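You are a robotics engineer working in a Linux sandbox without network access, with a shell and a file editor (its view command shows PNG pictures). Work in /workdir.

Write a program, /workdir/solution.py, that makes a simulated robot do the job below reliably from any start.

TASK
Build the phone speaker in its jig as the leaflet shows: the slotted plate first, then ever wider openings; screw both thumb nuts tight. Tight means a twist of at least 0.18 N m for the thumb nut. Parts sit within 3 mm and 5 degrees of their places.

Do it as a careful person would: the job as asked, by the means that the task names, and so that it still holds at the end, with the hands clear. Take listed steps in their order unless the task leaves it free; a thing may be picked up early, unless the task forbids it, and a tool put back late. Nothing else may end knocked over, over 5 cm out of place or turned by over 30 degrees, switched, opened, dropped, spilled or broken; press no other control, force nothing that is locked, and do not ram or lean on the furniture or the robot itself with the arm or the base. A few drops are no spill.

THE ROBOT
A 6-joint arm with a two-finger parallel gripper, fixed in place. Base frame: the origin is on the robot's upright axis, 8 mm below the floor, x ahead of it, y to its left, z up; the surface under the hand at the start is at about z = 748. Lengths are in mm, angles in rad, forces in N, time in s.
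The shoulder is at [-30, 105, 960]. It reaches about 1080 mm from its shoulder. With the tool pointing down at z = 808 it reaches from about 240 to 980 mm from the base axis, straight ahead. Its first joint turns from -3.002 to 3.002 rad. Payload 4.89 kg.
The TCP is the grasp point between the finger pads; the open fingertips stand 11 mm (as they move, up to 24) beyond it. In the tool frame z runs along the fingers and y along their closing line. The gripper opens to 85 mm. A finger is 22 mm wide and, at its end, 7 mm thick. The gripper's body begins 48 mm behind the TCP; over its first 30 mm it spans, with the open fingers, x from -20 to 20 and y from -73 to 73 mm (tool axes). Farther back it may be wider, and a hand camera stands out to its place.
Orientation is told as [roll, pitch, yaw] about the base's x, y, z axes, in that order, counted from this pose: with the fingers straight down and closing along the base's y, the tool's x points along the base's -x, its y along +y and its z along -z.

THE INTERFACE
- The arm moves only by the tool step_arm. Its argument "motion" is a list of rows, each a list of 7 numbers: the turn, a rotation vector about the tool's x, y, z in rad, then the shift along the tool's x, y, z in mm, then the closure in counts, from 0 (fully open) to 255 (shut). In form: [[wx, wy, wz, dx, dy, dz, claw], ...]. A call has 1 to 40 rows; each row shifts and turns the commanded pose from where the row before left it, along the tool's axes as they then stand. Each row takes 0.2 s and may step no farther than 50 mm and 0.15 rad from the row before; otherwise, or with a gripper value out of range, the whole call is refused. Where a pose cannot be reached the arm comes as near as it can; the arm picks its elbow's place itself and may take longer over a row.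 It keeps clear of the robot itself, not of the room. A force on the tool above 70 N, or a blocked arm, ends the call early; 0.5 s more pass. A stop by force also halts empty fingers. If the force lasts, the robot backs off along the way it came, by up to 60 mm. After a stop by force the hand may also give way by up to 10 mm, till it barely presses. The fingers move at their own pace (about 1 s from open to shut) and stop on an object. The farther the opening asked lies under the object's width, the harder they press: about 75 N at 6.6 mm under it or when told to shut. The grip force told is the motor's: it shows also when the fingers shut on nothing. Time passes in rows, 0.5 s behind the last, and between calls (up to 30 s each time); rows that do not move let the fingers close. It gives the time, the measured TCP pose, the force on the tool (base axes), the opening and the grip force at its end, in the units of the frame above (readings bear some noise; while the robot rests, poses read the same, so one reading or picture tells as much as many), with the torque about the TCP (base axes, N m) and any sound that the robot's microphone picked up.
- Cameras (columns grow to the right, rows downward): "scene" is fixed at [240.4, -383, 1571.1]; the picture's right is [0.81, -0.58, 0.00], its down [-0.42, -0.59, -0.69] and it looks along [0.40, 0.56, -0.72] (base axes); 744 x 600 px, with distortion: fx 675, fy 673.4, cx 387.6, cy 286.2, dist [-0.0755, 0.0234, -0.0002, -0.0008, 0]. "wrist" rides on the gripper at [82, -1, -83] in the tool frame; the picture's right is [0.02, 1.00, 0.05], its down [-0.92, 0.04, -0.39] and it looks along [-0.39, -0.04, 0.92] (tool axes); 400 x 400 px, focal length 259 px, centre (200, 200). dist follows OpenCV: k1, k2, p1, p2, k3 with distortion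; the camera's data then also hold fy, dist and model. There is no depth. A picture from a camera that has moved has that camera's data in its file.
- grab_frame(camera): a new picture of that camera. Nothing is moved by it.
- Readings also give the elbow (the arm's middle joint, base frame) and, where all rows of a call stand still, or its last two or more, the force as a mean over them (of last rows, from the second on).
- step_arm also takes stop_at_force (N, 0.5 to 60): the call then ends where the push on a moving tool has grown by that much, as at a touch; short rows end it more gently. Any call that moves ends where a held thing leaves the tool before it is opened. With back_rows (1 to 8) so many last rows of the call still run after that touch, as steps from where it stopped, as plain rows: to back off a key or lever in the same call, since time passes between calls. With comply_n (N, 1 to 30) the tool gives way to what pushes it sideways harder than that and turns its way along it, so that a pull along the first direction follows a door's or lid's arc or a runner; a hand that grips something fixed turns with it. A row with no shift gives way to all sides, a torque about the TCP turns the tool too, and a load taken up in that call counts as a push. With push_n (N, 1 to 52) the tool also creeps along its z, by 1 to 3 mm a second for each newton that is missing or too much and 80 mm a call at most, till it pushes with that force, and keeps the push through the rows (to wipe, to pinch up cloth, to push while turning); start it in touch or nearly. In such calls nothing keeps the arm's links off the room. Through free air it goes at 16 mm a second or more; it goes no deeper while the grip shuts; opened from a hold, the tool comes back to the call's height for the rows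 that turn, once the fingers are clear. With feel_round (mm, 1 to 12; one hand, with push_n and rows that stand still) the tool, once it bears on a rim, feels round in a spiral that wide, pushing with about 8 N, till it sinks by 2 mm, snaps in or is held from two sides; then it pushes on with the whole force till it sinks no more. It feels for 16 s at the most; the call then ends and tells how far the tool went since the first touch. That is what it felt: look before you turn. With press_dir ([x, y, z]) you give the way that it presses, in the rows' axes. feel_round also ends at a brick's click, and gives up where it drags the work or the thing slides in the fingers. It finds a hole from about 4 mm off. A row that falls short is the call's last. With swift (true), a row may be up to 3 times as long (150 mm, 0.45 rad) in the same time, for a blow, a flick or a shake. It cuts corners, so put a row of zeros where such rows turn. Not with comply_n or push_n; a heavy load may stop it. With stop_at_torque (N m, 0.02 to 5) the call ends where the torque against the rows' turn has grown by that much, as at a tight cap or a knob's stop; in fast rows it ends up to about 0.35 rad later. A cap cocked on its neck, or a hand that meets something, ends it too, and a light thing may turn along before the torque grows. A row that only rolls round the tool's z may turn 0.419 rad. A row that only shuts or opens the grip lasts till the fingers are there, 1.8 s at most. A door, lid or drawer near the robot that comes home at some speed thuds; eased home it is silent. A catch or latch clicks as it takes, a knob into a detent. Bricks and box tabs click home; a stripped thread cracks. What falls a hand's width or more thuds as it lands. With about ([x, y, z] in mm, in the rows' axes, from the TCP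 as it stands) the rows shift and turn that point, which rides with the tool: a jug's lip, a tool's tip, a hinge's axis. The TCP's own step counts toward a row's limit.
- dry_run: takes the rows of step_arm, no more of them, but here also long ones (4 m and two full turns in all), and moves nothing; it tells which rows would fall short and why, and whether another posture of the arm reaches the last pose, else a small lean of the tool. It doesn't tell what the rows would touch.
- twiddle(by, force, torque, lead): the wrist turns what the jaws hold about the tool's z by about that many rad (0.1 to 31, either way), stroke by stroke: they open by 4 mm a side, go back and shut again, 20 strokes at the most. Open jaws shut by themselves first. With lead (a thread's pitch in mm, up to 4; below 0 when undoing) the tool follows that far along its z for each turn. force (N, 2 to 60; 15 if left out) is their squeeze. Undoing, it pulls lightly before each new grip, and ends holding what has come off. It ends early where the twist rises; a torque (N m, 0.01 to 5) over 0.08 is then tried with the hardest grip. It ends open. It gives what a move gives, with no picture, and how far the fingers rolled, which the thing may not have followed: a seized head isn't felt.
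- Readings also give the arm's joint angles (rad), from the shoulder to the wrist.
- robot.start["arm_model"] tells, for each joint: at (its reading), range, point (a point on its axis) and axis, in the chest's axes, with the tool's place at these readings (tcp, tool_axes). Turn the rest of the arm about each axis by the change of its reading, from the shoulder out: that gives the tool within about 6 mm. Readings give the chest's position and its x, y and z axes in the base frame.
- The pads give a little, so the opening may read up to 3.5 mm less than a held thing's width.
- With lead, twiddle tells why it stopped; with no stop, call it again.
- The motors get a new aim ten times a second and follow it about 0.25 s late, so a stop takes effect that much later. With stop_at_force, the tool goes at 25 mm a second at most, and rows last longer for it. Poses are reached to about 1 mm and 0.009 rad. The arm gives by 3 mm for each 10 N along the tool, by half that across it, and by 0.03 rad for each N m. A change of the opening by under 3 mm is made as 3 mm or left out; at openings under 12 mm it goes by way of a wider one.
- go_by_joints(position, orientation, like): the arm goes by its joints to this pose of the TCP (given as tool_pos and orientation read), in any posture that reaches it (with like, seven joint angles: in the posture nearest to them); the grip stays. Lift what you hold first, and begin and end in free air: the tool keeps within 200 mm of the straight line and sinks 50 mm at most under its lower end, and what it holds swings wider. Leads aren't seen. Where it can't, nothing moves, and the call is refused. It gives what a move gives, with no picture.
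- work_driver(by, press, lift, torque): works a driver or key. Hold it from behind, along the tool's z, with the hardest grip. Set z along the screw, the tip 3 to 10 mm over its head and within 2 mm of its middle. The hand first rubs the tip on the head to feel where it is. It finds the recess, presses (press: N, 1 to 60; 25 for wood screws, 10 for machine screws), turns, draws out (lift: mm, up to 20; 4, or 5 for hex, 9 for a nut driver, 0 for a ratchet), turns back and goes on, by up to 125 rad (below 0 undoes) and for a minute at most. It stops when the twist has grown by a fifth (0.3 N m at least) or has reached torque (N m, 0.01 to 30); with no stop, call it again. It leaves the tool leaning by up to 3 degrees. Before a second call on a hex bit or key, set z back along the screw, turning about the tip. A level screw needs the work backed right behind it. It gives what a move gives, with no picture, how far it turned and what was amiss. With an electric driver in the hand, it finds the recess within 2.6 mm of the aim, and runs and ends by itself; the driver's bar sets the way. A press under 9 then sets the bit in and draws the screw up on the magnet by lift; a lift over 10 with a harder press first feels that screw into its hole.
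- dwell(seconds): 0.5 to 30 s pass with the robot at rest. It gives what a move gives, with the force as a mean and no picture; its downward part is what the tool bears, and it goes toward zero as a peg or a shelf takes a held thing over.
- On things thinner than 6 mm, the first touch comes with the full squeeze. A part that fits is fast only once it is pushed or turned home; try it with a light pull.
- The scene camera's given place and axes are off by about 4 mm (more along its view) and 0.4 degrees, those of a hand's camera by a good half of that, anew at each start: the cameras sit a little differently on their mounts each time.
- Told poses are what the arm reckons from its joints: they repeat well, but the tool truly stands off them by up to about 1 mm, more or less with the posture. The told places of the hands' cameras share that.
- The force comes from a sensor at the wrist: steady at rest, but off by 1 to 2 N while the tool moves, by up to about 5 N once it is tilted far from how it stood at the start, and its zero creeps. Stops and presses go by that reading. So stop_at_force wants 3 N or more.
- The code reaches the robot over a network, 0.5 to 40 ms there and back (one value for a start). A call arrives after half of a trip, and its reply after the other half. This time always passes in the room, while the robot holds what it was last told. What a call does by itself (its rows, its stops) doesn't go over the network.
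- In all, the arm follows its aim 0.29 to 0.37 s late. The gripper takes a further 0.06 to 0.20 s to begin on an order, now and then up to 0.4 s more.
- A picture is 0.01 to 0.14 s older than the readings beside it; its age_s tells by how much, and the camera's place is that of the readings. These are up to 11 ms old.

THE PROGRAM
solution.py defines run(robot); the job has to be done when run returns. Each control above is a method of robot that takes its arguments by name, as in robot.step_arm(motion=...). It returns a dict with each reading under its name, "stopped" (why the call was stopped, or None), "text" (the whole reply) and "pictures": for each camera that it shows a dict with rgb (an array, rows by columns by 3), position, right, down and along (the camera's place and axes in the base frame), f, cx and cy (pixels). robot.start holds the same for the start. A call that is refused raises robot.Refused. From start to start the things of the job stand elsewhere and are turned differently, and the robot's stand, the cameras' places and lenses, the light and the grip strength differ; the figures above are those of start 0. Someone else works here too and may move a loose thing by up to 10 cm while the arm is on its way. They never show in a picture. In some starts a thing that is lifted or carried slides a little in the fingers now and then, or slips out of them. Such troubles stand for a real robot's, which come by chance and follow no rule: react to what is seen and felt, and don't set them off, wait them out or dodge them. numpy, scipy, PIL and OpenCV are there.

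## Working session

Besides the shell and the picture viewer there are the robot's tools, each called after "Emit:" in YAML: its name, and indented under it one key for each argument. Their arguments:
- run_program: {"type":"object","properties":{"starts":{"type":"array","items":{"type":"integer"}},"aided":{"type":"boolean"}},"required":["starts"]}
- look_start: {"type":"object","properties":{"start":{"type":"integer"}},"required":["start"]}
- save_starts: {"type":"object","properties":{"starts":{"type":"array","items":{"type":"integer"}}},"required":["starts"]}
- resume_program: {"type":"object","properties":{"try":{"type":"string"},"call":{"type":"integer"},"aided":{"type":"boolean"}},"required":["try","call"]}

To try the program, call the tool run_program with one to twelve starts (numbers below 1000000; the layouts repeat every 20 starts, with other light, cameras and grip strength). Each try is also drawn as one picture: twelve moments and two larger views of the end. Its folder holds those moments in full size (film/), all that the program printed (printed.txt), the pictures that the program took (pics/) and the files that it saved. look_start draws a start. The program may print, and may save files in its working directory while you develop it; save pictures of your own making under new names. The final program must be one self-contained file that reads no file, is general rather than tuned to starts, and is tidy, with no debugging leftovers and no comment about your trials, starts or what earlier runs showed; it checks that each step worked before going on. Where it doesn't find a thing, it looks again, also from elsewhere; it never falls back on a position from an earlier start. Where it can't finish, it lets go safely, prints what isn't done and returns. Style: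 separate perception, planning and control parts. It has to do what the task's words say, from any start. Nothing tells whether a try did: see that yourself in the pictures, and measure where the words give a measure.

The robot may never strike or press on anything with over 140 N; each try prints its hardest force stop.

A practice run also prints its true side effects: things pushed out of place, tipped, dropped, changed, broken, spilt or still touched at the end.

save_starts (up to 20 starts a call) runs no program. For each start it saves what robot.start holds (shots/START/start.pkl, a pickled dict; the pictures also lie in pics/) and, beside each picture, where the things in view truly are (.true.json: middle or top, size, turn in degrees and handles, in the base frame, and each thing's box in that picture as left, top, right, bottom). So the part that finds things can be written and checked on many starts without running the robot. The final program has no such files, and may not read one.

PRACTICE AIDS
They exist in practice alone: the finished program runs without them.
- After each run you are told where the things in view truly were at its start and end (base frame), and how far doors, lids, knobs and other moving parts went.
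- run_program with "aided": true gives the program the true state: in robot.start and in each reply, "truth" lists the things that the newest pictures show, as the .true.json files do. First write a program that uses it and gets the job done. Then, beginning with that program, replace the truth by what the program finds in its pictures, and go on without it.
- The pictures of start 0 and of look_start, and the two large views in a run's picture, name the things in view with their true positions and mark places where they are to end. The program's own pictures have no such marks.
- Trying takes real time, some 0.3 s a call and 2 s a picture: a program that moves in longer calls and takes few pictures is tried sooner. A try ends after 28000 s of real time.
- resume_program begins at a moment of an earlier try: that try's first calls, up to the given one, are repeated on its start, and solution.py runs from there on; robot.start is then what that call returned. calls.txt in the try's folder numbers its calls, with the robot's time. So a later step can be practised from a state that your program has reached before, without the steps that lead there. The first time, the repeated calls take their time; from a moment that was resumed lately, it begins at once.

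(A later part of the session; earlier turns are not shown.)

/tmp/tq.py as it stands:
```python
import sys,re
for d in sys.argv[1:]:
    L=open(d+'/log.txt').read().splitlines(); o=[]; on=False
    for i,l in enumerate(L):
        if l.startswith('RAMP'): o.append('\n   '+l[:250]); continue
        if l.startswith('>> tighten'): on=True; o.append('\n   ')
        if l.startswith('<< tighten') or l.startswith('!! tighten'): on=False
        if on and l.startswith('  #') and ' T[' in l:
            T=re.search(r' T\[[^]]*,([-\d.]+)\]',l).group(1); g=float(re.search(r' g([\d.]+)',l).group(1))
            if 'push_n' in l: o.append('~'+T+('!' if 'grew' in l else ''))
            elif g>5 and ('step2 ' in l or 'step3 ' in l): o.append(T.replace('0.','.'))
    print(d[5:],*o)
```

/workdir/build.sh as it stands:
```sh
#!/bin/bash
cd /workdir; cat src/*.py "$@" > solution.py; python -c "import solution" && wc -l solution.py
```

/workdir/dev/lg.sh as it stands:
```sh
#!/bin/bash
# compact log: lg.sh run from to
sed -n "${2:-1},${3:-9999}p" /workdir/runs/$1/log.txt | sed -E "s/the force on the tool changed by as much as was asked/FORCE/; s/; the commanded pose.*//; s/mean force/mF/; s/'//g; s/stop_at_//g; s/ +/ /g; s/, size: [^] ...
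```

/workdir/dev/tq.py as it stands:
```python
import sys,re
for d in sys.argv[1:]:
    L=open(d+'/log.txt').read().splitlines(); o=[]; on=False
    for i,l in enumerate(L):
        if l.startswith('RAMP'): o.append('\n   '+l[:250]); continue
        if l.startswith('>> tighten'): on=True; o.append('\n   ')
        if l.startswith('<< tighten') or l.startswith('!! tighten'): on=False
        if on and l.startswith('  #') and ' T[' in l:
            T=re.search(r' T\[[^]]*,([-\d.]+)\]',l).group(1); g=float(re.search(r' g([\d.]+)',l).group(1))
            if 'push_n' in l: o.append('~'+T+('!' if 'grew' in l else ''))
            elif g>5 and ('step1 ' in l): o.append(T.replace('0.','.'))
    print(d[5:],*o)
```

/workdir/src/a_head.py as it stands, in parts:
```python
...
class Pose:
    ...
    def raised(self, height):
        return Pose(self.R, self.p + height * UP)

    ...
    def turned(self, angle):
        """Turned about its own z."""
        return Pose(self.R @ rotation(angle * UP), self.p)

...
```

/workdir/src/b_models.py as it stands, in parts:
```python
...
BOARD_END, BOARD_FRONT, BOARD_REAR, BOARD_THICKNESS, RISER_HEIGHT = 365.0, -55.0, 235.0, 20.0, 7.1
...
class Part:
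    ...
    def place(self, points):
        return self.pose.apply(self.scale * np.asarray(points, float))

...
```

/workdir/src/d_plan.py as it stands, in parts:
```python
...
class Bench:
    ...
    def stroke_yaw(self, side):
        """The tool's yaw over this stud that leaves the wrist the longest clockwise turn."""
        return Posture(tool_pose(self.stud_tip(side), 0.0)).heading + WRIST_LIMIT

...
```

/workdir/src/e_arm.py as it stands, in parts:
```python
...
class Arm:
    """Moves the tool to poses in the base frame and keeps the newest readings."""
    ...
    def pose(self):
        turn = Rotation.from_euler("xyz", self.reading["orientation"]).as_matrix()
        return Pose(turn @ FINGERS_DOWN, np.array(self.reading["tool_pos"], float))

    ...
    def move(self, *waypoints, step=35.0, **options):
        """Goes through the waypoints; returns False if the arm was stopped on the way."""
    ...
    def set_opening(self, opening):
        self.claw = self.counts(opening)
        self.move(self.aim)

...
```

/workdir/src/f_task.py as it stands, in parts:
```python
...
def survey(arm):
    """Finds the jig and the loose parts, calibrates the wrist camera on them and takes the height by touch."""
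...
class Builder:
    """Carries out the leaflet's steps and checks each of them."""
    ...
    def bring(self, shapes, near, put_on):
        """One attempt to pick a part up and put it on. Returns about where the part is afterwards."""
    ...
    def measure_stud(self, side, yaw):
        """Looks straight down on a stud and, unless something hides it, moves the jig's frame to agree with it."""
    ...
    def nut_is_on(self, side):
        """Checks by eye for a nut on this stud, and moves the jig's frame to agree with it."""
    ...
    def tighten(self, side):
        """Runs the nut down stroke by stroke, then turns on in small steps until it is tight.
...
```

```bash
cd /workdir && for r in 013_start104 013_start105; do n=$(grep -n ">> start_thread" runs/$r/log.txt | head -1 | cut -d: -f1); echo == $r; dev/lg.sh $r $n 999 150 | grep -E "push_n|force: 4|g7[0-9].*|<<|>>" | grep -v "step1 p" | cut -c1-150 | head -40; done; python dev/turns.py runs/013_*; cat dev/x1.py dev/x2.py
```

```text
== 013_start104
>> start_thread [<thumb nut [-0.2 0. 13.72] rv[-0. 0.16] yaw -135.19 s0.97> 1]
 #33 t69.3 step15 {force: 4} p[514.2,424.4,875.1] o[0.002,0.002,-2.897] F[0.8,0.6,0.8] T[-0.05,0.11,0.01] w25.1 g89.1 stopped in row 9: FORCE
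 #36 t74.0 step15 {force: 4} p[513.6,428.3,873.2] o[0.002,0.0,-2.897] F[0.8,0.4,0.9] T[-0.11,0.14,0.03] w25.1 g88.9 stopped in row 12: FORCE
 #37 t80.5 step29 {push_n: 4,torque: 0.15} p[513.3,428.2,872.1] o[0.002,-0.002,-2.313] F[0.5,0.3,3.3] T[-0.02,0.1,0.02] w25.1 g89.3 
<< start_thread None 
>> nut_is_on [1]
<< nut_is_on True 
>> tighten [1]
 #52 t118.7 step17 {push_n: 4,torque: 0.12} p[513.5,428.1,872.6] o[0.005,-0.002,-2.313] F[0.3,0.2,3.8] T[0.0,0.1,0.04] w23.6 g88.7 
 #57 t135.9 step17 {push_n: 4,torque: 0.12} p[513.2,427.6,870.6] o[0.001,0.0,-2.312] F[-0.5,0.0,5.1] T[0.0,0.11,0.03] w25.1 g77.6 
 #64 t155.7 step17 {push_n: 4,torque: 0.12} p[513.5,428.1,870.1] o[0.002,-0.002,-2.312] F[0.2,0.3,3.3] T[-0.05,0.07,0.02] w25.7 g79.2 
 #70 t173.6 step17 {push_n: 4,torque: 0.12} p[513.6,428.0,869.2] o[0.002,0.0,-2.315] F[-0.3,-0.5,3.7] T[0.03,0.01,0.02] w24.8 g90.1 
 #76 t192.1 step17 {push_n: 4,torque: 0.12} p[514.4,428.5,868.0] o[-0.002,0.002,-2.318] F[0.7,0.3,3.2] T[-0.01,0.09,0.01] w23.9 g88.9 
 #82 t208.0 step17 {push_n: 4,torque: 0.12} p[513.9,428.5,867.8] o[0.0,0.001,1.538] F[-0.2,1.1,0.6] T[0.0,0.16,-0.09] w24.5 g70.6 stopped in row 8: th
>> nut_is_on [1]
<< nut_is_on True 
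== 013_start105
>> start_thread [<thumb nut [ 0.29 0. 14.2 ] rv[-0. 0.11] yaw 179.89 s0.99> 1]
 #33 t68.4 step15 {force: 4} p[619.8,198.9,877.8] o[0.0,0.0,2.969] F[0.3,0.0,0.5] T[0.01,0.03,-0.01] w22.8 g27.2 stopped in row 10: FORCE
 #37 t73.6 step15 {force: 4} p[620.4,203.6,876.9] o[0.0,0.002,2.969] F[0.4,-0.6,0.4] T[0.09,0.04,-0.01] w22.8 g27.8 stopped in row 11: FORCE
 #38 t80.0 step29 {push_n: 4,torque: 0.15} p[620.2,203.2,876.2] o[-0.002,0.0,-2.73] F[0.3,-0.2,2.9] T[0.05,0.07,0.01] w22.8 g27.4 
<< start_thread None 
>> nut_is_on [1]
<< nut_is_on True 
>> tighten [1]
 #53 t117.6 step17 {push_n: 4,torque: 0.12} p[620.9,203.5,875.1] o[-0.002,0.0,-2.725] F[-0.7,-0.3,3.1] T[0.01,0.01,0.02] w22.8 g42.0 
 #59 t135.6 step17 {push_n: 4,torque: 0.12} p[621.6,203.8,873.7] o[0.0,-0.002,-2.726] F[-0.4,-1.1,4.7] T[0.06,0.08,0.02] w22.8 g42.4 
 #66 t154.9 step17 {push_n: 4,torque: 0.12} p[621.2,203.9,873.2] o[0.0,0.002,-2.728] F[-0.8,-1.0,4.9] T[0.09,0.04,0.01] w22.8 g33.6 
 #72 t173.6 step17 {push_n: 4,torque: 0.12} p[621.6,203.9,872.1] o[-0.002,0.0,-2.723] F[-0.5,-0.9,4.2] T[0.06,0.09,0.01] w22.8 g42.6 
 #80 t193.3 step17 {push_n: 4,torque: 0.12} p[621.4,203.9,872.5] o[0.002,0.0,-2.733] F[-1.0,-0.5,4.7] T[0.03,0.0,0.01] w22.8 g42.7 
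 #86 t211.9 step17 {push_n: 4,torque: 0.12} p[621.1,203.8,870.8] o[0.002,0.002,-2.726] F[-1.0,-0.5,4.4] T[0.03,0.01,0.02] w22.8 g33.5 
 #93 t231.2 step17 {push_n: 4,torque: 0.12} p[620.8,203.7,869.7] o[0.005,-0.003,-1.086] F[0.4,-0.4,0.1] T[0.08,0.04,-0.15] w22.8 g42.7 stopped in row 
>> nut_is_on [1]
<< nut_is_on True 
013_start104 scale 0.990 protr 7.23
 entry 1.9 stop 5.74 end 5.79 sinks 1.1 0.7 0.9 0.9 1.0 0.8 0.3
013_start105 scale 0.955 protr 6.97
 entry 0.9 stop 6.99 end 7.02 sinks 0.7 1.2 1.0 1.1 1.0 1.0 0.8 1.1
def run(robot):
    arm=Arm(robot)
    T=robot.start['truth']
    b=[t for t in T if t['name']=='speaker back'][0]
    pl=[t for t in T if 'plate' in t['name']]
    parts=[Part(sh,Pose.level(np.array(t['centre'])+[0,0,t['size'][2]/2],np.radians(t['yaw'])),1.0) for sh,t in zip(PLATES,pl)]
    jig=Pose.level([*b['centre'][:2],b['foot_top_z'][0]+12],np.radians(b['yaw']))
    parts.append(Part(BACK,jig,1.0))
    h=jig.yaw+np.pi/2; views=[]
    for u in (-220,0,220):
        arm.move(viewpoint(arm.mount,jig.apply([u,70,0]),320,h)); views.append(arm.look())
    for p,y,l in (([0,110,140],0,.3),([0,-70,120],0,-.3),([0,0,125],-np.pi/2,0),([0,0,125],0,0),([0,0,125],np.pi/2,0)):
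        arm.move(tool_pose(jig.apply(p),h+y,l)); arm.rest(); views.append(arm.look())
    arm.correction,parts=calibrate(views,parts,Pose())
    s=parts[0].scale
    log('corr',arm.correction.p,'scale',s*156,'jig',fp(parts[-1].pose))
    back=fit_part([arm.look()],replace(parts[-1],pose=Pose.level(parts[-1].pose.p,parts[-1].pose.yaw)),stiffness=(0,0,0,1e9,1e9,0))
    log('back',fp(back.pose),back.support)
    jig=back.pose
    for w in (14,25,54,66):
        arm.set_opening(w)
        q=tool_pose(jig.apply([325,150,0]),h+np.pi/2)
        arm.move(q.raised(125),q.raised(25)); arm.move(q.raised(-5),step=1,stop_at_force=4); F=arm.rest()
        log('touch',w,arm.opening,arm.pose.p[2],F,'tip z',arm.pose.p[2]-fingertip_reach(arm.opening))
        if w==14:
            for i in range(3): arm.move(arm.aim.raised(-1))
        arm.move(q.raised(125))
    FLIP=Pose(np.diag([1.,-1,-1]))
    def settle(target):
        for i in range(3):
            e=target.p-arm.pose.p; w=rotation_vector(target.R@arm.pose.R.T)
            log('   settle',e,w*1000)
            if np.abs(e).max()<0.55 and np.abs(w).max()<0.005: break
            arm.move(nudged(arm.aim,0.6*np.r_[e,w]))
    top=jig.p[2]
    for k,part in enumerate(parts[:8]):
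        pose=part.pose
        if k and np.cos(pose.yaw-jig.yaw)<0: part=replace(part,pose=pose.turned(np.pi))
        width,y=((27.3-11.6)*s,-(27.3+11.6)/2*s) if k==0 else (PLATE_WIDTH*s,0)
        G=lambda part: part.pose.shifted(0,y,fingertip_reach(width)-part.thickness+2.0)@FLIP
        arm.claw=arm.counts(width+12)
        arm.move(arm.aim.at_height(jig.p[2]+135),G(part).at_height(jig.p[2]+135),G(part).raised(30))
        part=fit_part([arm.look()],part); log('PLATE',k,fp(part.pose),part.support)
        arm.move(G(part),step=5,stop_at_force=8); settle(G(part))
        arm.set_opening(width-5)
        log('expected in hand',fp(arm.pose.inverse()@part.pose))
        inh=arm.pose.inverse()@part.pose
        goal=jig.raised(STUD_HEIGHT*s+part.thickness+6)
        arm.move(arm.aim.raised(10),arm.aim.at_height(jig.p[2]+135),(goal@inh.inverse()).at_height(jig.p[2]+135),goal@inh.inverse())
        held=fit_part([arm.look()],replace(part,pose=arm.pose@inh)); inh=arm.pose.inverse()@held.pose
        log('in hand',fp(inh),held.support)
        arm.move(goal@inh.inverse()); settle(goal@inh.inverse()); arm.rest()
        log('plate vs jig',fp(jig.inverse()@arm.pose@inh))
        ok=arm.move(arm.aim.raised(-18),step=1,stop_at_force=12); arm.rest()
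        log('entered',ok,fp(jig.inverse()@arm.pose@inh)); arm.look()
        if not ok:
            arm.move(arm.aim,arm.aim,push_n=10,feel_round=3); log('felt',fp(jig.inverse()@arm.pose@inh)); arm.look()
        dz=top+part.thickness-(arm.pose@inh).p[2]
        ok=arm.move(arm.aim.raised(dz-5),step=3,stop_at_force=10); arm.rest()
        log('down',ok,fp(jig.inverse()@arm.pose@inh),'exp',top+part.thickness-jig.p[2])
        arm.set_opening(width+12)
        arm.move(arm.aim.at_height(jig.p[2]+125))
        top+=part.thickness
        q=fit_part([arm.look()],replace(part,pose=jig.at_height(top))); log('SEATED',fp(jig.inverse()@q.pose),q.support)
    for t,side in zip([t for t in T if 'nut' in t['name']],(-1,1)):
        nut=Part(NUT,Pose.level(np.array(t['centre'])+[0,0,7],h),s)
        G=lambda nut: tool_pose(nut.pose.p+UP*(fingertip_reach(25)-7),h)
        arm.claw=arm.counts(40)
        arm.move(arm.aim.at_height(jig.p[2]+135),G(nut).at_height(jig.p[2]+135),G(nut).raised(20).shifted(x=-60)); v1=arm.look()
        arm.move(G(nut).raised(15)); nut=fit_part([v1,arm.look()],nut,stiffness=(0,0,0,1e9,1e9,1e9)); log('NUT',fp(nut.pose),nut.support)
        arm.move(G(nut),step=5,stop_at_force=8); settle(G(nut)); arm.set_opening(20)
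        inh=arm.pose.inverse()@nut.pose; log('expected in hand',fp(inh))
        tip=jig.apply([side*STUD_OFFSET*s,0,STUD_HEIGHT*s]); goal=Pose.level(tip+UP*(nut.thickness+5),h)
        arm.move(arm.aim.at_height(jig.p[2]+135),(goal@inh.inverse()).at_height(jig.p[2]+135),goal@inh.inverse())
        held=fit_part([arm.look()],replace(nut,pose=arm.pose@inh),stiffness=(0,0,0,1e9,1e9,1e9)); inh=arm.pose.inverse()@held.pose
        log('in hand',fp(inh),held.support)
        arm.move(goal@inh.inverse()); settle(goal@inh.inverse()); arm.rest()
        ok=arm.move(arm.aim.raised(-15),step=1,stop_at_force=5); arm.rest()
        log('nut on',ok,fp(jig.inverse()@arm.pose@inh)); arm.look()
        for i in range(3):
            r=arm.twiddle(by=31,lead=1.0,torque=0.25); log(r['stopped'],[k for k in r]); arm.look()
        arm.claw=arm.counts(45)
        arm.move(arm.aim.at_height(jig.p[2]+135)); arm.look()
def run(robot):
    arm=Arm(robot); B=Builder(arm,survey(arm)); bench=B.bench; side=1
    yaw = arm_heading(bench.stud_tip(side)) + WRIST_LIMIT
    B.measure_stud(side, yaw)
    held = B.pick(B.search(NUT, bench.stud_tip(side)))
    B.set_nut_on_stud(held, side, yaw)
    def nutlog():
        v=arm.look(); n=fit_part([v],replace(held,pose=arm.pose@held.pose),stiffness=LEVEL_AND_UNTURNED)
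        log('NUT',(arm.pose.inverse()@n.pose).p,[(t['centre'],t['yaw'],t['foot_top_z']) for t in robot.shots[-1][3] if t['centre'][2]>800 and ('nut' in t['name'] or 'back' in t['name'])])
    nutlog()
    for stroke in range(8):
        if stroke==0: r=robot.step_arm(motion=[[0,0,0.19,0,0,0,arm.claw]]*30,push_n=3,stop_at_torque=0.15)
        else: r=robot.step_arm(motion=[[0,0,0.19,0,0,0.19/6.283*.98,arm.claw]]*30,stop_at_torque=0.1)
        arm.reading=r; arm.aim=arm.pose
        nutlog()
        if r['stopped']: break
        arm.set_opening(35)
        arm.reading=robot.step_arm(motion=[[0,0,-0.38,0,0,0,arm.claw]]*15); arm.aim=arm.pose
        arm.set_opening(15)
    for i in range(25):
        r=robot.step_arm(motion=[[0,0,0.03,0,0,0,arm.claw]]*2)
        if i%6==0: nutlog()
        if abs(r['torque'][2])>1.2: break
    arm.reading=r; arm.aim=arm.pose; nutlog(); arm.set_opening(35); arm.move(arm.aim.raised(50)); arm.look()
```

```bash
cd /workdir && cat > dev/x6.py <<'E'
def _series(arm, robot, step, n, limit, tag):
    out = []
    for i in range(n):
        arm.reading = robot.step_arm(motion=[[0, 0, step, 0, 0, 0, arm.claw]]); arm.aim = arm.aim.turned(step)
        out.append('%.2f' % arm.twist)
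        if abs(arm.twist) > limit or abs(arm.reading['joint angles'][-1]) > 2.9: break
    print(tag, step, ' '.join(out))
def run(robot):
    arm = Arm(robot)
    if robot.start['t'] > 1:
        arm.set_opening(13)
        _series(arm, robot, 0.01, 12, 0.9, 'fwd')
        _series(arm, robot, -0.01, 25, 1.5, 'back')
        _series(arm, robot, -0.1, 20, 1.5, 'back')
        _series(arm, robot, 0.1, 19, 0.5, 'fwd')
        _series(arm, robot, 0.01, 60, 0.9, 'fwd')
        arm.set_opening(36); arm.move(arm.aim.raised(80))
        return
    B = Builder(arm, survey(arm)); bench = B.bench; side = 1
    bench.stack = list(PLATES)
    B.measure_stud(side, bench.stroke_yaw(side))
    B.bring(NUTS, bench.place([side * BOARD_END, 0, 0]), partial(B.start_thread, side=side))
    B.nut_is_on(side)
    B.tighten(side)
    arm.set_opening(13)
    _series(arm, robot, -0.02, 25, 1.5, 'back')
    _series(arm, robot, 0.05, 60, 1.2, 'fwd')
    arm.set_opening(36); arm.move(arm.aim.raised(80))
E
./build.sh dev/x6.py dev/wrap.py
```

```text
1687 solution.py
```

Emit:
resume_program:
  try: "017_start133"
  call: 316

```text
start 133: the program ran to its end; ended at 579 s after 106 calls; force stops 0; side effects: none; picture: runs/018_start133/film.png
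truly, at the start (base frame, mm): phone slot plate middle [855.0, 161.0, 764.0], turned -87.0 degrees; horn plate middle [800.0, -240.0, 762.0], turned 80.0 degrees; horn plate middle [644.0, 165.0, 762.0], turned 70.0 degrees; horn plate middle [827.0, -40.0, 762.0], turned 70.0 degrees; horn plate middle [734.0, -4.0, 762.0], turned 93.0 degrees; horn plate middle [756.0, 165.0, 762.0], turned 88.0 degrees; horn plate middle [689.0, -233.0, 762.0], turned 66.0 degrees; horn plate middle [592.0, -191.0, 761.0], turned 88.0 degrees; thumb nut middle [736.0, 271.0, 758.0], turned 72.0 degrees; thumb nut middle [607.0, -349.0, 758.0], turned -4.0 degrees; speaker back middle [634.0, -16.0, 797.0], turned -99.0 degrees; grey project board middle [720.0, -30.0, 745.0], turned -99.0 degrees
truly, at the end (base frame, mm): phone slot plate middle [634.0, -17.0, 768.0], turned -100.0 degrees; horn plate middle [635.0, -17.0, 778.0], turned 80.0 degrees; horn plate middle [634.0, -16.0, 787.0], turned 80.0 degrees; horn plate middle [635.0, -16.0, 796.0], turned 81.0 degrees; horn plate middle [634.0, -16.0, 804.0], turned 80.0 degrees; horn plate middle [635.0, -17.0, 813.0], turned 81.0 degrees; horn plate middle [634.0, -16.0, 822.0], turned 81.0 degrees; horn plate middle [635.0, -16.0, 830.0], turned 81.0 degrees; thumb nut middle [736.0, 271.0, 758.0], turned 72.0 degrees; thumb nut middle [623.0, -80.0, 841.0], turned -168.0 degrees; speaker back middle [634.0, -16.0, 797.0], turned -99.0 degrees; grey project board middle [720.0, -30.0, 745.0], turned -99.0 degrees; speaker leaflet middle [988.0, -33.0, 865.0], turned -99.0 degrees
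fwd 0.01 0.25 0.53 0.81 0.95
back -0.01 0.61 0.32 0.03 -0.05 -0.04 -0.06 -0.04 -0.06 -0.06 -0.05 -0.04 -0.06 -0.06 -0.04 -0.05 -0.04 -0.05 -0.05 -0.03 -0.04 -0.05 -0.04 -0.04 -0.05 -0.05
back -0.1 -0.13 -0.15 -0.14 -0.13 -0.13 -0.11 -0.13 -0.11 -0.10 -0.12 -0.11 -0.10 -0.10 -0.09 -0.10 -0.09 -0.10 -0.08 -0.08 -0.09
fwd 0.1 0.10 0.09 0.09 0.11 0.10 0.10 0.11 0.13 0.12 0.14 0.13 0.13 0.14 0.13 0.15 0.16 0.16 0.16 0.16
fwd 0.01 0.13 0.09 0.11 0.10 0.10 0.10 0.11 0.10 0.11 0.10 0.10 0.11 0.10 0.09 0.10 0.09 0.09 0.11 0.09 0.10 0.10 0.10 0.11 0.11 0.10 0.10 0.11 0.09 0.10 0.10 0.11 0.53 0.83 0.98
```

Emit:
run_program:
  starts: [133,128]
  aided: true

```text
start 133: the program ran to its end; ended at 234 s after 127 calls; force stops 0; side effects: none; picture: runs/019_start133/film.png
truly, at the start (base frame, mm): phone slot plate middle [855.0, 161.0, 764.0], turned -87.0 degrees; horn plate middle [800.0, -240.0, 762.0], turned 80.0 degrees; horn plate middle [644.0, 165.0, 762.0], turned 70.0 degrees; horn plate middle [827.0, -40.0, 762.0], turned 70.0 degrees; horn plate middle [734.0, -4.0, 762.0], turned 93.0 degrees; horn plate middle [756.0, 165.0, 762.0], turned 88.0 degrees; horn plate middle [689.0, -233.0, 762.0], turned 66.0 degrees; horn plate middle [592.0, -191.0, 761.0], turned 88.0 degrees; thumb nut middle [736.0, 271.0, 758.0], turned 72.0 degrees; thumb nut middle [607.0, -349.0, 758.0], turned -4.0 degrees; speaker back middle [634.0, -16.0, 797.0], turned -99.0 degrees; grey project board middle [720.0, -30.0, 745.0], turned -99.0 degrees
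truly, at the end (base frame, mm): phone slot plate middle [855.0, 161.0, 764.0], turned -87.0 degrees; horn plate middle [800.0, -240.0, 762.0], turned 80.0 degrees; horn plate middle [644.0, 165.0, 762.0], turned 70.0 degrees; horn plate middle [827.0, -40.0, 762.0], turned 70.0 degrees; horn plate middle [734.0, -3.0, 760.0], turned 93.0 degrees; horn plate middle [756.0, 165.0, 762.0], turned 88.0 degrees; horn plate middle [689.0, -233.0, 762.0], turned 66.0 degrees; horn plate middle [592.0, -190.0, 761.0], turned 88.0 degrees; thumb nut middle [736.0, 272.0, 758.0], turned 72.0 degrees; thumb nut middle [623.0, -80.0, 841.0], turned 27.0 degrees; speaker back middle [634.0, -16.0, 797.0], turned -99.0 degrees; grey project board middle [720.0, -30.0, 745.0], turned -99.0 degrees; speaker leaflet middle [988.0, -33.0, 865.0], turned -99.0 degrees
back -0.02 -0.13 -0.12 -0.13 -0.13 -0.13 -0.14 -0.12 -0.11 -0.13 -0.10 -0.11 -0.09 -0.08 -0.08 -0.09 -0.07 -0.06 -0.06 -0.06 -0.05 -0.05 -0.05 -0.02 -0.03 -0.02
fwd 0.05 0.02 0.05 0.06 0.06 0.09 0.10 0.10 0.13 0.13 0.19 1.06 1.10 1.06 0.99 0.89

start 128: the program ran to its end; ended at 286 s after 183 calls; force stops 0; side effects: none; picture: runs/019_start128/film.png
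truly, at the start (base frame, mm): phone slot plate middle [648.0, -85.0, 781.0], turned -73.0 degrees; horn plate middle [830.0, 115.0, 780.0], turned -97.0 degrees; horn plate middle [827.0, 314.0, 780.0], turned -100.0 degrees; horn plate middle [762.0, -114.0, 780.0], turned -94.0 degrees; horn plate middle [861.0, -78.0, 780.0], turned -98.0 degrees; horn plate middle [621.0, 301.0, 780.0], turned -57.0 degrees; horn plate middle [717.0, 307.0, 780.0], turned 111.0 degrees; horn plate middle [747.0, 98.0, 780.0], turned -86.0 degrees; thumb nut middle [692.0, 417.0, 775.0], turned -65.0 degrees; thumb nut middle [698.0, -212.0, 775.0], turned -105.0 degrees; speaker back middle [648.0, 91.0, 815.0], turned -86.0 degrees; grey project board middle [736.0, 97.0, 763.0], turned -86.0 degrees
truly, at the end (base frame, mm): phone slot plate middle [648.0, -85.0, 781.0], turned -73.0 degrees; horn plate middle [830.0, 115.0, 780.0], turned -97.0 degrees; horn plate middle [827.0, 314.0, 780.0], turned -100.0 degrees; horn plate middle [762.0, -114.0, 780.0], turned -94.0 degrees; horn plate middle [861.0, -78.0, 780.0], turned -98.0 degrees; horn plate middle [621.0, 301.0, 780.0], turned -57.0 degrees; horn plate middle [717.0, 307.0, 780.0], turned 111.0 degrees; horn plate middle [747.0, 98.0, 780.0], turned -86.0 degrees; thumb nut middle [692.0, 417.0, 775.0], turned -65.0 degrees; thumb nut middle [652.0, 26.0, 860.0], turned 126.0 degrees; speaker back middle [648.0, 92.0, 815.0], turned -87.0 degrees; grey project board middle [736.0, 97.0, 763.0], turned -86.0 degrees; speaker leaflet middle [980.0, 112.0, 882.0], turned -86.0 degrees
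back -0.02 -0.15 -0.15 -0.17 -0.14 -0.14 -0.17 -0.16 -0.14 -0.14 -0.07 -0.13 -0.13 -0.11 -0.11 -0.08 -0.08 -0.07 -0.06 -0.02 -0.05 -0.03 -0.03 -0.03 -0.02 -0.02
fwd 0.05 0.05 0.06 0.09 0.10 0.12 0.14 0.17 0.19 0.19 0.19 0.65 0.60 0.53 0.47 0.43 0.29 0.52 0.78 1.07 0.97 0.94 0.91 0.84 0.79 0.74 0.67 0.64 0.58 0.49 0.47 0.38 0.30 0.60 0.87 1.06 0.96 0.93 0.87 0.86 0.80 0.72 0.64 0.62 0.55 0.50 0.44 0.34 0.44 0.67 0.98 1.05 0.95 0.92 0.88 0.83 0.77 0.74 0.66 0.58 0.54
```

```bash
cd /workdir && python dev/turns2.py runs/019_*; python dev/tq.py runs/019_*; for r in 017_start133 019_start133 017_start128 019_start128; do echo == $r; n=$(grep -n ">> start_thread" runs/$r/log.txt | head -1 | cut -d: -f1);  m=$(grep -n "<< tighten" runs/$r/log.txt | head -1 | cut -d: -f1); dev/lg.sh $r $n $m 170 | grep -E "push_n|force: 4" | cut -c1-170; done
```

```text
019_start128 scale 0.976 free 0.037 slope 1.317 Nm/rad  ramp0 6.76 turns  T=.18 at 6.78 end 6.81 Tend 0.70
019_start133 scale 0.967 free 0.018 slope 0.278 Nm/rad  ramp0 5.32 turns  T=.18 at 5.42 end 5.42 Tend 0.73
019_start128 
    .03 ~0.04 .01 ~0.03 .03 ~0.05 .02 ~0.04 .01 ~0.03 .0 ~0.02 .0 ~-0.06! .13 .14 .16 .19 .22 .19 .7
019_start133 
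    .0 ~0.01 .02 ~0.02 -.01 ~0.01 -.01 ~0.02 .01 ~-0.06! .08 .1 .11 .11 .11 .14 .18 .73
== 017_start133
 #226 t315.8 step26 {force: 4} p[621.7,-83.9,869.9] o[0.0,0.002,2.466] F[-0.6,0.0,1.6] T[-0.01,-0.1,0.02] w24.3 g59.5 stopped in row 19: FORCE
 #230 t321.7 step15 {force: 4} p[624.1,-80.5,867.5] o[0.0,-0.005,2.472] F[-0.9,-0.1,1.2] T[-0.01,-0.14,0.0] w24.3 g58.4 stopped in row 13: FORCE
 #231 t328.2 step29 {push_n: 4,torque: 0.15} p[623.8,-80.4,866.5] o[0.0,0.0,3.054] F[-0.4,-0.5,3.9] T[0.01,-0.14,0.01] w24.3 g58.3 
 #240 t350.9 step17 {push_n: 4,torque: 0.12} p[624.3,-80.0,866.8] o[0.002,0.002,3.053] F[-1.4,0.0,5.8] T[0.0,-0.13,0.01] w25.3 g73.7 
 #248 t371.2 step17 {push_n: 4,torque: 0.12} p[624.1,-80.4,866.0] o[-0.002,0.002,3.049] F[-0.8,-0.6,3.5] T[0.1,-0.09,0.01] w24.3 g73.9 
 #254 t389.3 step17 {push_n: 4,torque: 0.12} p[623.3,-80.4,864.8] o[0.0,-0.003,3.056] F[-0.8,0.2,3.6] T[0.0,-0.11,0.01] w23.2 g61.8 
 #260 t407.9 step17 {push_n: 4,torque: 0.12} p[623.7,-80.4,864.0] o[-0.002,0.002,3.044] F[-1.0,0.2,3.7] T[-0.02,-0.1,0.0] w24.8 g70.7 
 #265 t425.6 step17 {push_n: 4,torque: 0.12} p[624.1,-80.4,862.6] o[0.001,0.0,-3.121] F[-1.0,-0.4,0.8] T[0.05,-0.22,-0.07] w24.8 g77.7 stopped in row 17: the torque grew 
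 #272 t441.9 step17 {push_n: 4,torque: 0.12} p[624.0,-80.2,862.7] o[-0.005,0.0,1.743] F[-0.6,-0.1,0.5] T[0.0,-0.12,-0.13] w24.3 g72.1 stopped in row 3: the torque grew by
== 019_start133
 #34 t69.8 step26 {force: 4} p[622.4,-84.0,869.7] o[0.0,0.002,2.47] F[-0.5,-0.2,1.3] T[0.03,-0.08,0.01] w24.3 g57.4 stopped in row 20: FORCE
 #39 t76.6 step15 {force: 4} p[625.2,-80.9,867.3] o[-0.003,-0.002,2.469] F[-0.5,0.1,0.9] T[-0.15,-0.1,0.0] w24.3 g57.0 stopped in row 13: FORCE
 #40 t83.1 step29 {push_n: 4,torque: 0.15} p[625.1,-80.4,866.5] o[-0.003,0.002,3.047] F[-1.3,0.0,5.9] T[-0.18,-0.06,0.03] w24.3 g56.2 
 #49 t106.3 step17 {push_n: 4,torque: 0.12} p[624.5,-80.1,866.7] o[0.0,0.002,3.051] F[-0.3,0.1,3.9] T[-0.01,-0.03,0.01] w25.3 g74.1 
 #55 t124.4 step17 {push_n: 4,torque: 0.12} p[625.1,-80.7,865.3] o[-0.004,0.0,3.06] F[-0.8,-0.1,3.4] T[0.06,-0.05,0.02] w24.3 g73.5 
 #64 t148.7 step17 {push_n: 4,torque: 0.12} p[624.7,-80.0,864.8] o[-0.005,0.0,3.058] F[-1.4,-1.1,3.6] T[0.04,-0.14,0.01] w23.2 g77.0 
 #69 t165.8 step17 {push_n: 4,torque: 0.12} p[625.2,-80.3,863.5] o[0.0,-0.003,3.051] F[-2.7,-0.8,4.4] T[0.02,0.03,0.02] w24.3 g71.5 
 #75 t184.2 step17 {push_n: 4,torque: 0.12} p[625.0,-79.6,863.0] o[-0.004,-0.004,-2.719] F[1.0,0.1,1.4] T[0.04,-0.02,-0.06] w23.7 g63.0 stopped in row 17: the torque grew
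== 017_start128
 #235 t308.3 step26 {force: 4} p[649.6,22.3,886.9] o[0.0,-0.003,2.665] F[-0.1,-0.3,1.1] T[0.06,-0.06,-0.01] w24.4 g40.9 stopped in row 20: FORCE
 #238 t311.8 step15 {force: 4} p[651.7,26.4,886.1] o[0.0,-0.003,2.665] F[-0.7,-1.0,-0.8] T[0.1,-0.03,0.03] w24.4 g40.4 stopped in row 7: FORCE
 #239 t318.4 step29 {push_n: 4,torque: 0.15} p[651.8,26.1,885.2] o[0.0,-0.002,-3.037] F[0.1,0.2,3.5] T[-0.01,0.05,0.06] w24.4 g40.5 
 #249 t341.3 step17 {push_n: 4,torque: 0.12} p[651.7,26.3,884.6] o[0.0,0.002,-3.038] F[0.2,-0.4,2.9] T[0.04,-0.01,0.03] w24.0 g40.6 
 #255 t358.7 step17 {push_n: 4,torque: 0.12} p[651.6,26.4,883.7] o[0.003,0.002,-3.033] F[-0.1,-0.4,3.3] T[0.09,-0.02,0.04] w25.2 g42.0 
 #261 t376.0 step17 {push_n: 4,torque: 0.12} p[652.4,26.3,882.2] o[-0.001,0.0,-3.033] F[0.5,-0.6,5.7] T[0.13,0.14,0.04] w25.2 g42.3 
 #268 t394.4 step17 {push_n: 4,torque: 0.12} p[651.6,26.6,881.4] o[-0.006,0.002,-3.032] F[0.8,-1.3,2.4] T[0.1,0.05,0.03] w24.0 g38.0 
 #275 t412.3 step17 {push_n: 4,torque: 0.12} p[651.3,26.3,881.1] o[0.002,-0.004,-3.037] F[-1.5,-1.2,3.6] T[0.07,0.02,0.04] w24.0 g37.5 
 #283 t431.6 step17 {push_n: 4,torque: 0.12} p[651.3,26.4,880.4] o[0.002,0.001,-3.035] F[0.5,-0.1,3.5] T[0.01,0.08,0.04] w25.2 g41.3 
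 #290 t448.3 step17 {push_n: 4,torque: 0.12} p[651.8,26.1,880.5] o[0.002,-0.003,-0.22] F[0.3,-0.3,0.2] T[0.05,-0.03,-0.1] w25.2 g41.7 stopped in row 10: the torque grew b
 #351 t506.1 step17 {push_n: 4,torque: 0.12} p[651.9,26.6,880.5] o[0.0,0.004,2.644] F[1.9,0.3,0.5] T[0.1,0.0,-0.33] w23.6 g36.7 stopped in row 2: the torque grew by the a
== 019_start128
 #36 t72.7 step26 {force: 4} p[650.5,22.3,887.2] o[0.002,0.003,2.664] F[0.4,0.1,1.0] T[0.01,0.02,0.03] w24.4 g40.7 stopped in row 18: FORCE
 #39 t76.9 step15 {force: 4} p[652.1,26.2,886.4] o[-0.002,-0.002,2.663] F[0.3,-0.1,0.9] T[-0.04,0.0,0.03] w24.4 g41.5 stopped in row 10: FORCE
 #40 t83.3 step29 {push_n: 4,torque: 0.15} p[651.9,26.4,885.3] o[0.002,0.0,-3.039] F[0.9,0.5,3.1] T[-0.02,0.11,0.05] w24.4 g40.9 
 #49 t104.4 step17 {push_n: 4,torque: 0.12} p[652.5,26.9,884.1] o[0.0,0.0,-3.037] F[0.5,0.3,3.7] T[-0.05,0.04,0.04] w24.0 g40.9 
 #55 t121.7 step17 {push_n: 4,torque: 0.12} p[652.3,26.6,883.3] o[-0.002,0.0,-3.038] F[0.5,0.2,3.1] T[-0.05,0.04,0.03] w25.2 g40.9 
 #62 t139.6 step17 {push_n: 4,torque: 0.12} p[651.8,26.5,883.0] o[-0.003,0.002,-3.039] F[0.4,-0.2,2.8] T[0.02,0.08,0.05] w25.2 g42.0 
 #68 t156.8 step17 {push_n: 4,torque: 0.12} p[651.8,26.5,881.9] o[0.002,0.0,-3.031] F[0.3,-0.2,3.9] T[0.06,0.07,0.04] w24.0 g37.9 
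 #75 t174.9 step17 {push_n: 4,torque: 0.12} p[652.0,26.6,880.8] o[-0.004,0.0,-3.039] F[0.4,-0.4,3.4] T[0.05,0.07,0.03] w24.4 g38.1 
 #81 t192.9 step17 {push_n: 4,torque: 0.12} p[651.6,27.0,879.8] o[0.0,-0.003,-3.037] F[0.7,-0.1,3.2] T[0.03,0.06,0.02] w25.2 g40.8 
 #87 t208.3 step17 {push_n: 4,torque: 0.12} p[652.1,26.4,879.9] o[0.002,0.002,0.14] F[0.6,0.5,0.4] T[0.03,-0.02,-0.06] w25.2 g41.5 stopped in row 10: the torque grew by t
```

```bash
cd /workdir && for r in 129 131; do grep -B1 "<< tighten" runs/017_start$r/log.txt | cut -c1-60; grep -B1 ">> add_" runs/017_start$r/log.txt | cut -c1-40 | tail -12;  done; cat dev/mkstate.py dev/state_gen.py | cut -c1-300; cat > dev/x6.py <<'E'
def _series(arm, robot, step, n, limit, tag, **k):
    out = []
    for i in range(n):
        arm.reading = robot.step_arm(motion=[[0, 0, step, 0, 0, 0, arm.claw]], **k); arm.aim = arm.aim.turned(step)
        out.append('%.2f' % arm.twist + ('!' if 'heard' in arm.reading['text'] else ''))
        if abs(arm.twist) > limit or abs(arm.reading['joint angles'][-1]) > 2.9: break
    print(tag, step, ' '.join(out), 'z', arm.pose.p[2], 'j', arm.reading['joint angles'][-1])
def run(robot):
    arm = Arm(robot)
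    _series(arm, robot, -0.39, int((arm.reading['joint angles'][-1] + 1.3) / 0.39), 9, 'open')
    arm.set_opening(13)
    _series(arm, robot, -0.05, 26, 1.5, 'back')
    _series(arm, robot, 0.05, 100, 1.6, 'fwd')
    _series(arm, robot, -0.05, 60, 2.0, 'back')
    arm.set_opening(36); arm.move(arm.aim.raised(80))
E
./build.sh dev/x6.py dev/wrap.py
```

```text
  #292 t462.0 step1  p[583.5,134.5,859.5] o[-0.003,-0.003,-1
<< tighten None 
--
  #388 t669.1 step1  p[553.8,255.7,859.8] o[-0.002,0.0,-1.34
<< tighten None 
--
<< add_plate None 
>> add_plate [horn plate 6]
--
<< add_plate None 
>> add_plate [horn plate 7]
--
<< add_plate None 
>> add_nut [1]
--
<< add_nut None 
>> add_nut [-1]
  #297 t435.9 step1  p[570.4,9.5,865.0] o[0.0,0.007,-0.822] 
<< tighten None 
--
  #399 t639.5 step1  p[564.1,133.3,864.7] o[0.002,0.002,-0.8
<< tighten None 
--
<< add_plate None 
>> add_plate [horn plate 6]
--
<< add_plate None 
>> add_plate [horn plate 7]
--
<< add_plate None 
>> add_nut [1]
--
<< add_nut None 
>> add_nut [-1]
import sys,pickle
st=pickle.load(open(f'/workdir/runs/{sys.argv[1]}/state.pkl','rb'))[int(sys.argv[2])]
P=lambda R,p: f"Pose(np.array({R.tolist()}),np.array({p.tolist()}))"
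open('/workdir/dev/state_gen.py','w').write(f'''

def survey(arm):
    arm.correction = {P(*st['corr'])}
    by = {{s.name: s for s in PLATES + [NUT]}}
    return Bench({P(*st['jig'])}, {st['scale']}, [{', '.join(f"Part(by[{n!r}], {P(R,p)}, {st['scale']})" for n,R,p in st['loose'])}], PLATES[:{st['stack']}])
''')
print(st['name'],st['stack'],[n for n,_,_ in st['loose']])


def survey(arm):
    arm.correction = Pose(np.array([[0.9999924146686586, 0.002233293228630786, -0.00319108233970923], [-0.002228211910698626, 0.9999962454871033, 0.0015950183002904615], [0.00319463250231901, -0.0015878957938707996, 0.9999936364348135]]),np.array([0.7650419987915617, -0.4521412003495259, 3.679966754
    by = {s.name: s for s in PLATES + [NUT]}
    return Bench(Pose(np.array([[0.22304912983149283, 0.9748072043647472, 0.0], [-0.9748072043647472, 0.22304912983149283, 0.0], [0.0, 0.0, 1.0]]),np.array([614.6387219593167, 120.55754205540907, 778.1823921242238])), 0.9812352634120453, [Part(by['thumb nut'], Pose(np.array([[1.0, -8.308116639719185
1674 solution.py
```

Emit:
resume_program:
  try: "017_start131"
  call: 297
  aided: true

```text
start 131: the program ran to its end; ended at 593 s after 194 calls; force stops 0; side effects: speaker nut0 was turned back after it was tightened; picture: runs/020_start131/film.png
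truly, at the start (base frame, mm): phone slot plate middle [644.0, 266.0, 768.0], turned -87.0 degrees; horn plate middle [658.0, -127.0, 767.0], turned -98.0 degrees; horn plate middle [661.0, 77.0, 767.0], turned -73.0 degrees; horn plate middle [570.0, -93.0, 767.0], turned -101.0 degrees; horn plate middle [744.0, 81.0, 767.0], turned 93.0 degrees; horn plate middle [734.0, 271.0, 767.0], turned -87.0 degrees; horn plate middle [750.0, -119.0, 767.0], turned 75.0 degrees; horn plate middle [564.0, 256.0, 767.0], turned -81.0 degrees; thumb nut middle [580.0, 379.0, 763.0], turned -125.0 degrees; thumb nut middle [614.0, -232.0, 763.0], turned 48.0 degrees
truly, at the end (base frame, mm): phone slot plate middle [567.0, 71.0, 773.0], turned -86.0 degrees; horn plate middle [567.0, 71.0, 783.0], turned -86.0 degrees; horn plate middle [567.0, 71.0, 791.0], turned -86.0 degrees; horn plate middle [567.0, 72.0, 799.0], turned -87.0 degrees; horn plate middle [567.0, 71.0, 808.0], turned 94.0 degrees; horn plate middle [567.0, 71.0, 816.0], turned -86.0 degrees; horn plate middle [567.0, 71.0, 824.0], turned 94.0 degrees; horn plate middle [567.0, 71.0, 832.0], turned -86.0 degrees; thumb nut middle [571.0, 10.0, 843.0], turned 21.0 degrees; thumb nut middle [615.0, -170.0, 763.0], turned 46.0 degrees; speaker back middle [567.0, 71.0, 800.0], turned -86.0 degrees; grey project board middle [650.0, 76.0, 751.0], turned -87.0 degrees; speaker leaflet middle [906.0, 71.0, 871.0], turned -87.0 degrees
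open -0.39 0.01 0.00 0.00 0.00 z 865.3 j -0.991
back -0.05 -0.34 -0.35 -0.31 -0.31 -0.27 -0.26 -0.22 -0.18 -0.16 -0.16 -0.13 -0.13 -0.11 -0.09 -0.07 -0.07 -0.06 -0.07 -0.05 -0.03 -0.04 -0.02 -0.01 -0.02 0.00 -0.01 z 865.2 j -2.281
fwd 0.05 0.03 0.04 0.04 0.06 0.05 0.03 0.05 0.06 0.07 0.09 0.09 0.11 0.16 0.15 0.16 0.21 0.20 0.23 0.25 0.27 0.26 0.30 0.36 0.35 0.41 0.43 0.42 0.46 0.47 0.44 0.52 0.55 0.57 0.64 0.55 0.53 0.42 0.32 0.25 0.15 0.06 0.32 0.60 0.68 0.71 0.71 0.70 0.79 0.77 0.82 0.76 0.88 0.86 0.95 0.90 0.91 0.93 0.99 1.05 1.02 0.93 0.94 0.93 0.85 0.80 0.75 0.68 0.64 0.55 0.45 0.36 0.29 0.20 0.01 0.20 0.51 0.77 1.02 0.99 0.96 0.93 0.90 0.85 0.82 0.81 0.67 0.63 0.56 0.47 0.39 0.30 0.21 0.02 0.23 0.55 0.76 0.99 1.02 0.99 0.97 z 865.0 j 2.674
back -0.05 -0.20 -0.11 -0.08 -0.28 -0.53 -0.73 -0.92 -0.94 -0.98 -0.96 -0.92 -0.82 -0.77 -0.87 -0.68 -0.66 -0.74 -0.68 -0.67 -0.76 -0.73 -0.59 -0.65 -0.58 -0.58 -0.56 -0.54 -0.57 -0.40 -0.46 -0.43 -0.42 -0.37 -0.44 -0.41 -0.35 -0.31 -0.29 -0.27 -0.27 -0.24 -0.22 -0.21 -0.19 -0.15 -0.15 -0.13 -0.08 -0.12 -0.10 -0.06 -0.04 -0.04 -0.04 -0.02 -0.03 -0.02 -0.02 -0.02 -0.03 z 864.8 j -0.286
```

```bash
cd /workdir && grep -B1 "<< tighten" runs/017_start128/log.txt | cut -c1-60; python - <<'E'
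s=open('dev/x6.py').read()
s=s[:s.index("    _series(arm, robot, 0.05, 100")].replace("-0.05, 26","-0.1, 45").replace("+ 1.3) / 0.39), 9","- 2.8) / -0.39), 9").replace("robot, -0.39,","robot, 0.39,")+"    arm.set_opening(36); arm.move(arm.aim.raised(80))\n"
open('dev/x6.py','w').write(s)
E
tail -6 dev/x6.py; ./build.sh dev/x6.py dev/wrap.py
```

```text
  #354 t508.9 step1  p[651.3,26.5,880.5] o[0.003,0.0,2.552] 
<< tighten None 
--
  #482 t725.3 step1  p[644.4,157.1,879.7] o[-0.002,-0.003,-2
<< tighten None 
def run(robot):
    arm = Arm(robot)
    _series(arm, robot, 0.39, int((arm.reading['joint angles'][-1] - 2.8) / -0.39), 9, 'open')
    arm.set_opening(13)
    _series(arm, robot, -0.1, 45, 1.5, 'back')
    arm.set_opening(36); arm.move(arm.aim.raised(80))
1672 solution.py
```

Emit:
resume_program:
  try: "017_start131"
  call: 297

```text
start 131: the program ran to its end; ended at 480 s after 54 calls; force stops 0; side effects: speaker nut0 was turned back after it was tightened; picture: runs/021_start131/film.png
truly, at the start (base frame, mm): phone slot plate middle [644.0, 266.0, 768.0], turned -87.0 degrees; horn plate middle [658.0, -127.0, 767.0], turned -98.0 degrees; horn plate middle [661.0, 77.0, 767.0], turned -73.0 degrees; horn plate middle [570.0, -93.0, 767.0], turned -101.0 degrees; horn plate middle [744.0, 81.0, 767.0], turned 93.0 degrees; horn plate middle [734.0, 271.0, 767.0], turned -87.0 degrees; horn plate middle [750.0, -119.0, 767.0], turned 75.0 degrees; horn plate middle [564.0, 256.0, 767.0], turned -81.0 degrees; thumb nut middle [580.0, 379.0, 763.0], turned -125.0 degrees; thumb nut middle [614.0, -232.0, 763.0], turned 48.0 degrees
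truly, at the end (base frame, mm): phone slot plate middle [567.0, 71.0, 773.0], turned -86.0 degrees; horn plate middle [567.0, 71.0, 783.0], turned -86.0 degrees; horn plate middle [567.0, 71.0, 791.0], turned -86.0 degrees; horn plate middle [567.0, 72.0, 799.0], turned -86.0 degrees; horn plate middle [567.0, 71.0, 808.0], turned 93.0 degrees; horn plate middle [566.0, 71.0, 816.0], turned -86.0 degrees; horn plate middle [567.0, 71.0, 824.0], turned 94.0 degrees; horn plate middle [567.0, 71.0, 833.0], turned -86.0 degrees; thumb nut middle [571.0, 9.0, 844.0], turned -150.0 degrees; thumb nut middle [615.0, -170.0, 763.0], turned 46.0 degrees; speaker back middle [567.0, 71.0, 800.0], turned -86.0 degrees; grey project board middle [650.0, 76.0, 751.0], turned -87.0 degrees; speaker leaflet middle [906.0, 71.0, 871.0], turned -87.0 degrees
open 0.39 0.01 0.00 0.00 0.01 0.00 z 864.7 j 2.525
back -0.1 -0.32 -0.25 -0.23 -0.19 -0.14 -0.11 -0.11 -0.06 -0.04 -0.03 -0.04 -0.01 0.00 -0.01 0.00 -0.01 -0.01 0.00 0.00 -0.01 -0.01 0.00 -0.01 0.00 0.01 -0.01 0.00 0.00 0.03 0.02 0.01 0.00 0.00 0.00 0.00 -0.01 -0.01 0.00 0.00 -0.01 0.00 -0.01 -0.01 -0.01 -0.02 z 865.7 j -1.979
```

Emit:
resume_program:
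  try: "017_start128"
  call: 354

```text
start 128: the program ran to its end; ended at 560 s after 63 calls; force stops 0; side effects: speaker nut1 was turned back after it was tightened; picture: runs/022_start128/film.png
truly, at the start (base frame, mm): phone slot plate middle [648.0, -85.0, 781.0], turned -73.0 degrees; horn plate middle [830.0, 115.0, 780.0], turned -97.0 degrees; horn plate middle [827.0, 314.0, 780.0], turned -100.0 degrees; horn plate middle [762.0, -114.0, 780.0], turned -94.0 degrees; horn plate middle [861.0, -78.0, 780.0], turned -98.0 degrees; horn plate middle [621.0, 301.0, 780.0], turned -57.0 degrees; horn plate middle [717.0, 307.0, 780.0], turned 111.0 degrees; horn plate middle [747.0, 98.0, 780.0], turned -86.0 degrees; thumb nut middle [692.0, 417.0, 775.0], turned -65.0 degrees; thumb nut middle [698.0, -212.0, 775.0], turned -105.0 degrees; speaker back middle [648.0, 91.0, 815.0], turned -86.0 degrees; grey project board middle [736.0, 97.0, 763.0], turned -86.0 degrees
truly, at the end (base frame, mm): phone slot plate middle [647.0, 91.0, 786.0], turned -87.0 degrees; horn plate middle [647.0, 91.0, 796.0], turned -86.0 degrees; horn plate middle [648.0, 92.0, 805.0], turned -87.0 degrees; horn plate middle [647.0, 92.0, 814.0], turned -87.0 degrees; horn plate middle [647.0, 92.0, 823.0], turned -86.0 degrees; horn plate middle [647.0, 91.0, 831.0], turned -87.0 degrees; horn plate middle [647.0, 92.0, 840.0], turned 93.0 degrees; horn plate middle [647.0, 91.0, 849.0], turned -87.0 degrees; thumb nut middle [692.0, 417.0, 775.0], turned -65.0 degrees; thumb nut middle [651.0, 26.0, 860.0], turned -157.0 degrees; speaker back middle [647.0, 92.0, 815.0], turned -86.0 degrees; grey project board middle [736.0, 97.0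, 763.0], turned -86.0 degrees; speaker leaflet middle [980.0, 112.0, 882.0], turned -86.0 degrees
open 0.39 0.02 0.03 0.03 0.01 0.01 0.03 0.01 0.01 0.02 0.01 0.01 0.03 0.02 0.01 z 880.0 j 2.721
back -0.1 -0.34 -0.19 -0.27 -0.36 -0.25 -0.24 -0.25 -0.26 -0.23 -0.21 -0.19 -0.19 -0.16 -0.16 -0.18 -0.14 -0.16 -0.14 -0.15 -0.11 -0.09 -0.12 -0.08 -0.08 -0.04 -0.05 -0.08 -0.05 -0.03 -0.05 -0.04 -0.02 -0.02 -0.02 -0.01 -0.02 -0.02 0.01 -0.01 0.00 0.00 0.01 -0.01 0.00 0.00 z 880.9 j -1.778
```

Emit:
resume_program:
  try: "017_start133"
  call: 316

```text
start 133: the program ran to its end; ended at 534 s after 56 calls; force stops 0; side effects: speaker nut1 was turned back after it was tightened; picture: runs/023_start133/film.png
truly, at the start (base frame, mm): phone slot plate middle [855.0, 161.0, 764.0], turned -87.0 degrees; horn plate middle [800.0, -240.0, 762.0], turned 80.0 degrees; horn plate middle [644.0, 165.0, 762.0], turned 70.0 degrees; horn plate middle [827.0, -40.0, 762.0], turned 70.0 degrees; horn plate middle [734.0, -4.0, 762.0], turned 93.0 degrees; horn plate middle [756.0, 165.0, 762.0], turned 88.0 degrees; horn plate middle [689.0, -233.0, 762.0], turned 66.0 degrees; horn plate middle [592.0, -191.0, 761.0], turned 88.0 degrees; thumb nut middle [736.0, 271.0, 758.0], turned 72.0 degrees; thumb nut middle [607.0, -349.0, 758.0], turned -4.0 degrees; speaker back middle [634.0, -16.0, 797.0], turned -99.0 degrees; grey project board middle [720.0, -30.0, 745.0], turned -99.0 degrees
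truly, at the end (base frame, mm): phone slot plate middle [634.0, -17.0, 768.0], turned -99.0 degrees; horn plate middle [634.0, -17.0, 778.0], turned 81.0 degrees; horn plate middle [634.0, -16.0, 787.0], turned 81.0 degrees; horn plate middle [634.0, -16.0, 796.0], turned 81.0 degrees; horn plate middle [634.0, -16.0, 805.0], turned 81.0 degrees; horn plate middle [634.0, -17.0, 813.0], turned 81.0 degrees; horn plate middle [633.0, -16.0, 822.0], turned 81.0 degrees; horn plate middle [634.0, -16.0, 831.0], turned 81.0 degrees; thumb nut middle [736.0, 271.0, 758.0], turned 72.0 degrees; thumb nut middle [624.0, -80.0, 842.0], turned 91.0 degrees; speaker back middle [634.0, -16.0, 797.0], turned -99.0 degrees; grey project board middle [720.0, -30.0, 745.0], turned -99.0 degrees; speaker leaflet middle [988.0, -33.0, 865.0], turned -99.0 degrees
open 0.39 -0.01 -0.02 0.00 -0.01 -0.01 0.02 0.00 z 862.3 j 2.74
back -0.1 -0.15 -0.14 -0.12 -0.15 -0.13 -0.14 -0.15 -0.14 -0.11 -0.14 -0.12 -0.14 -0.12 -0.13 -0.09 -0.10 -0.09 -0.09 -0.10 -0.09 -0.01 -0.08 -0.09 -0.08 -0.07 -0.08 -0.07 -0.07 -0.07 -0.05 -0.05 -0.06 -0.05 -0.06 -0.06 -0.03 -0.04 -0.03 -0.04 -0.03 -0.03 -0.04 -0.03 -0.03 -0.02 z 862.9 j -1.758
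```

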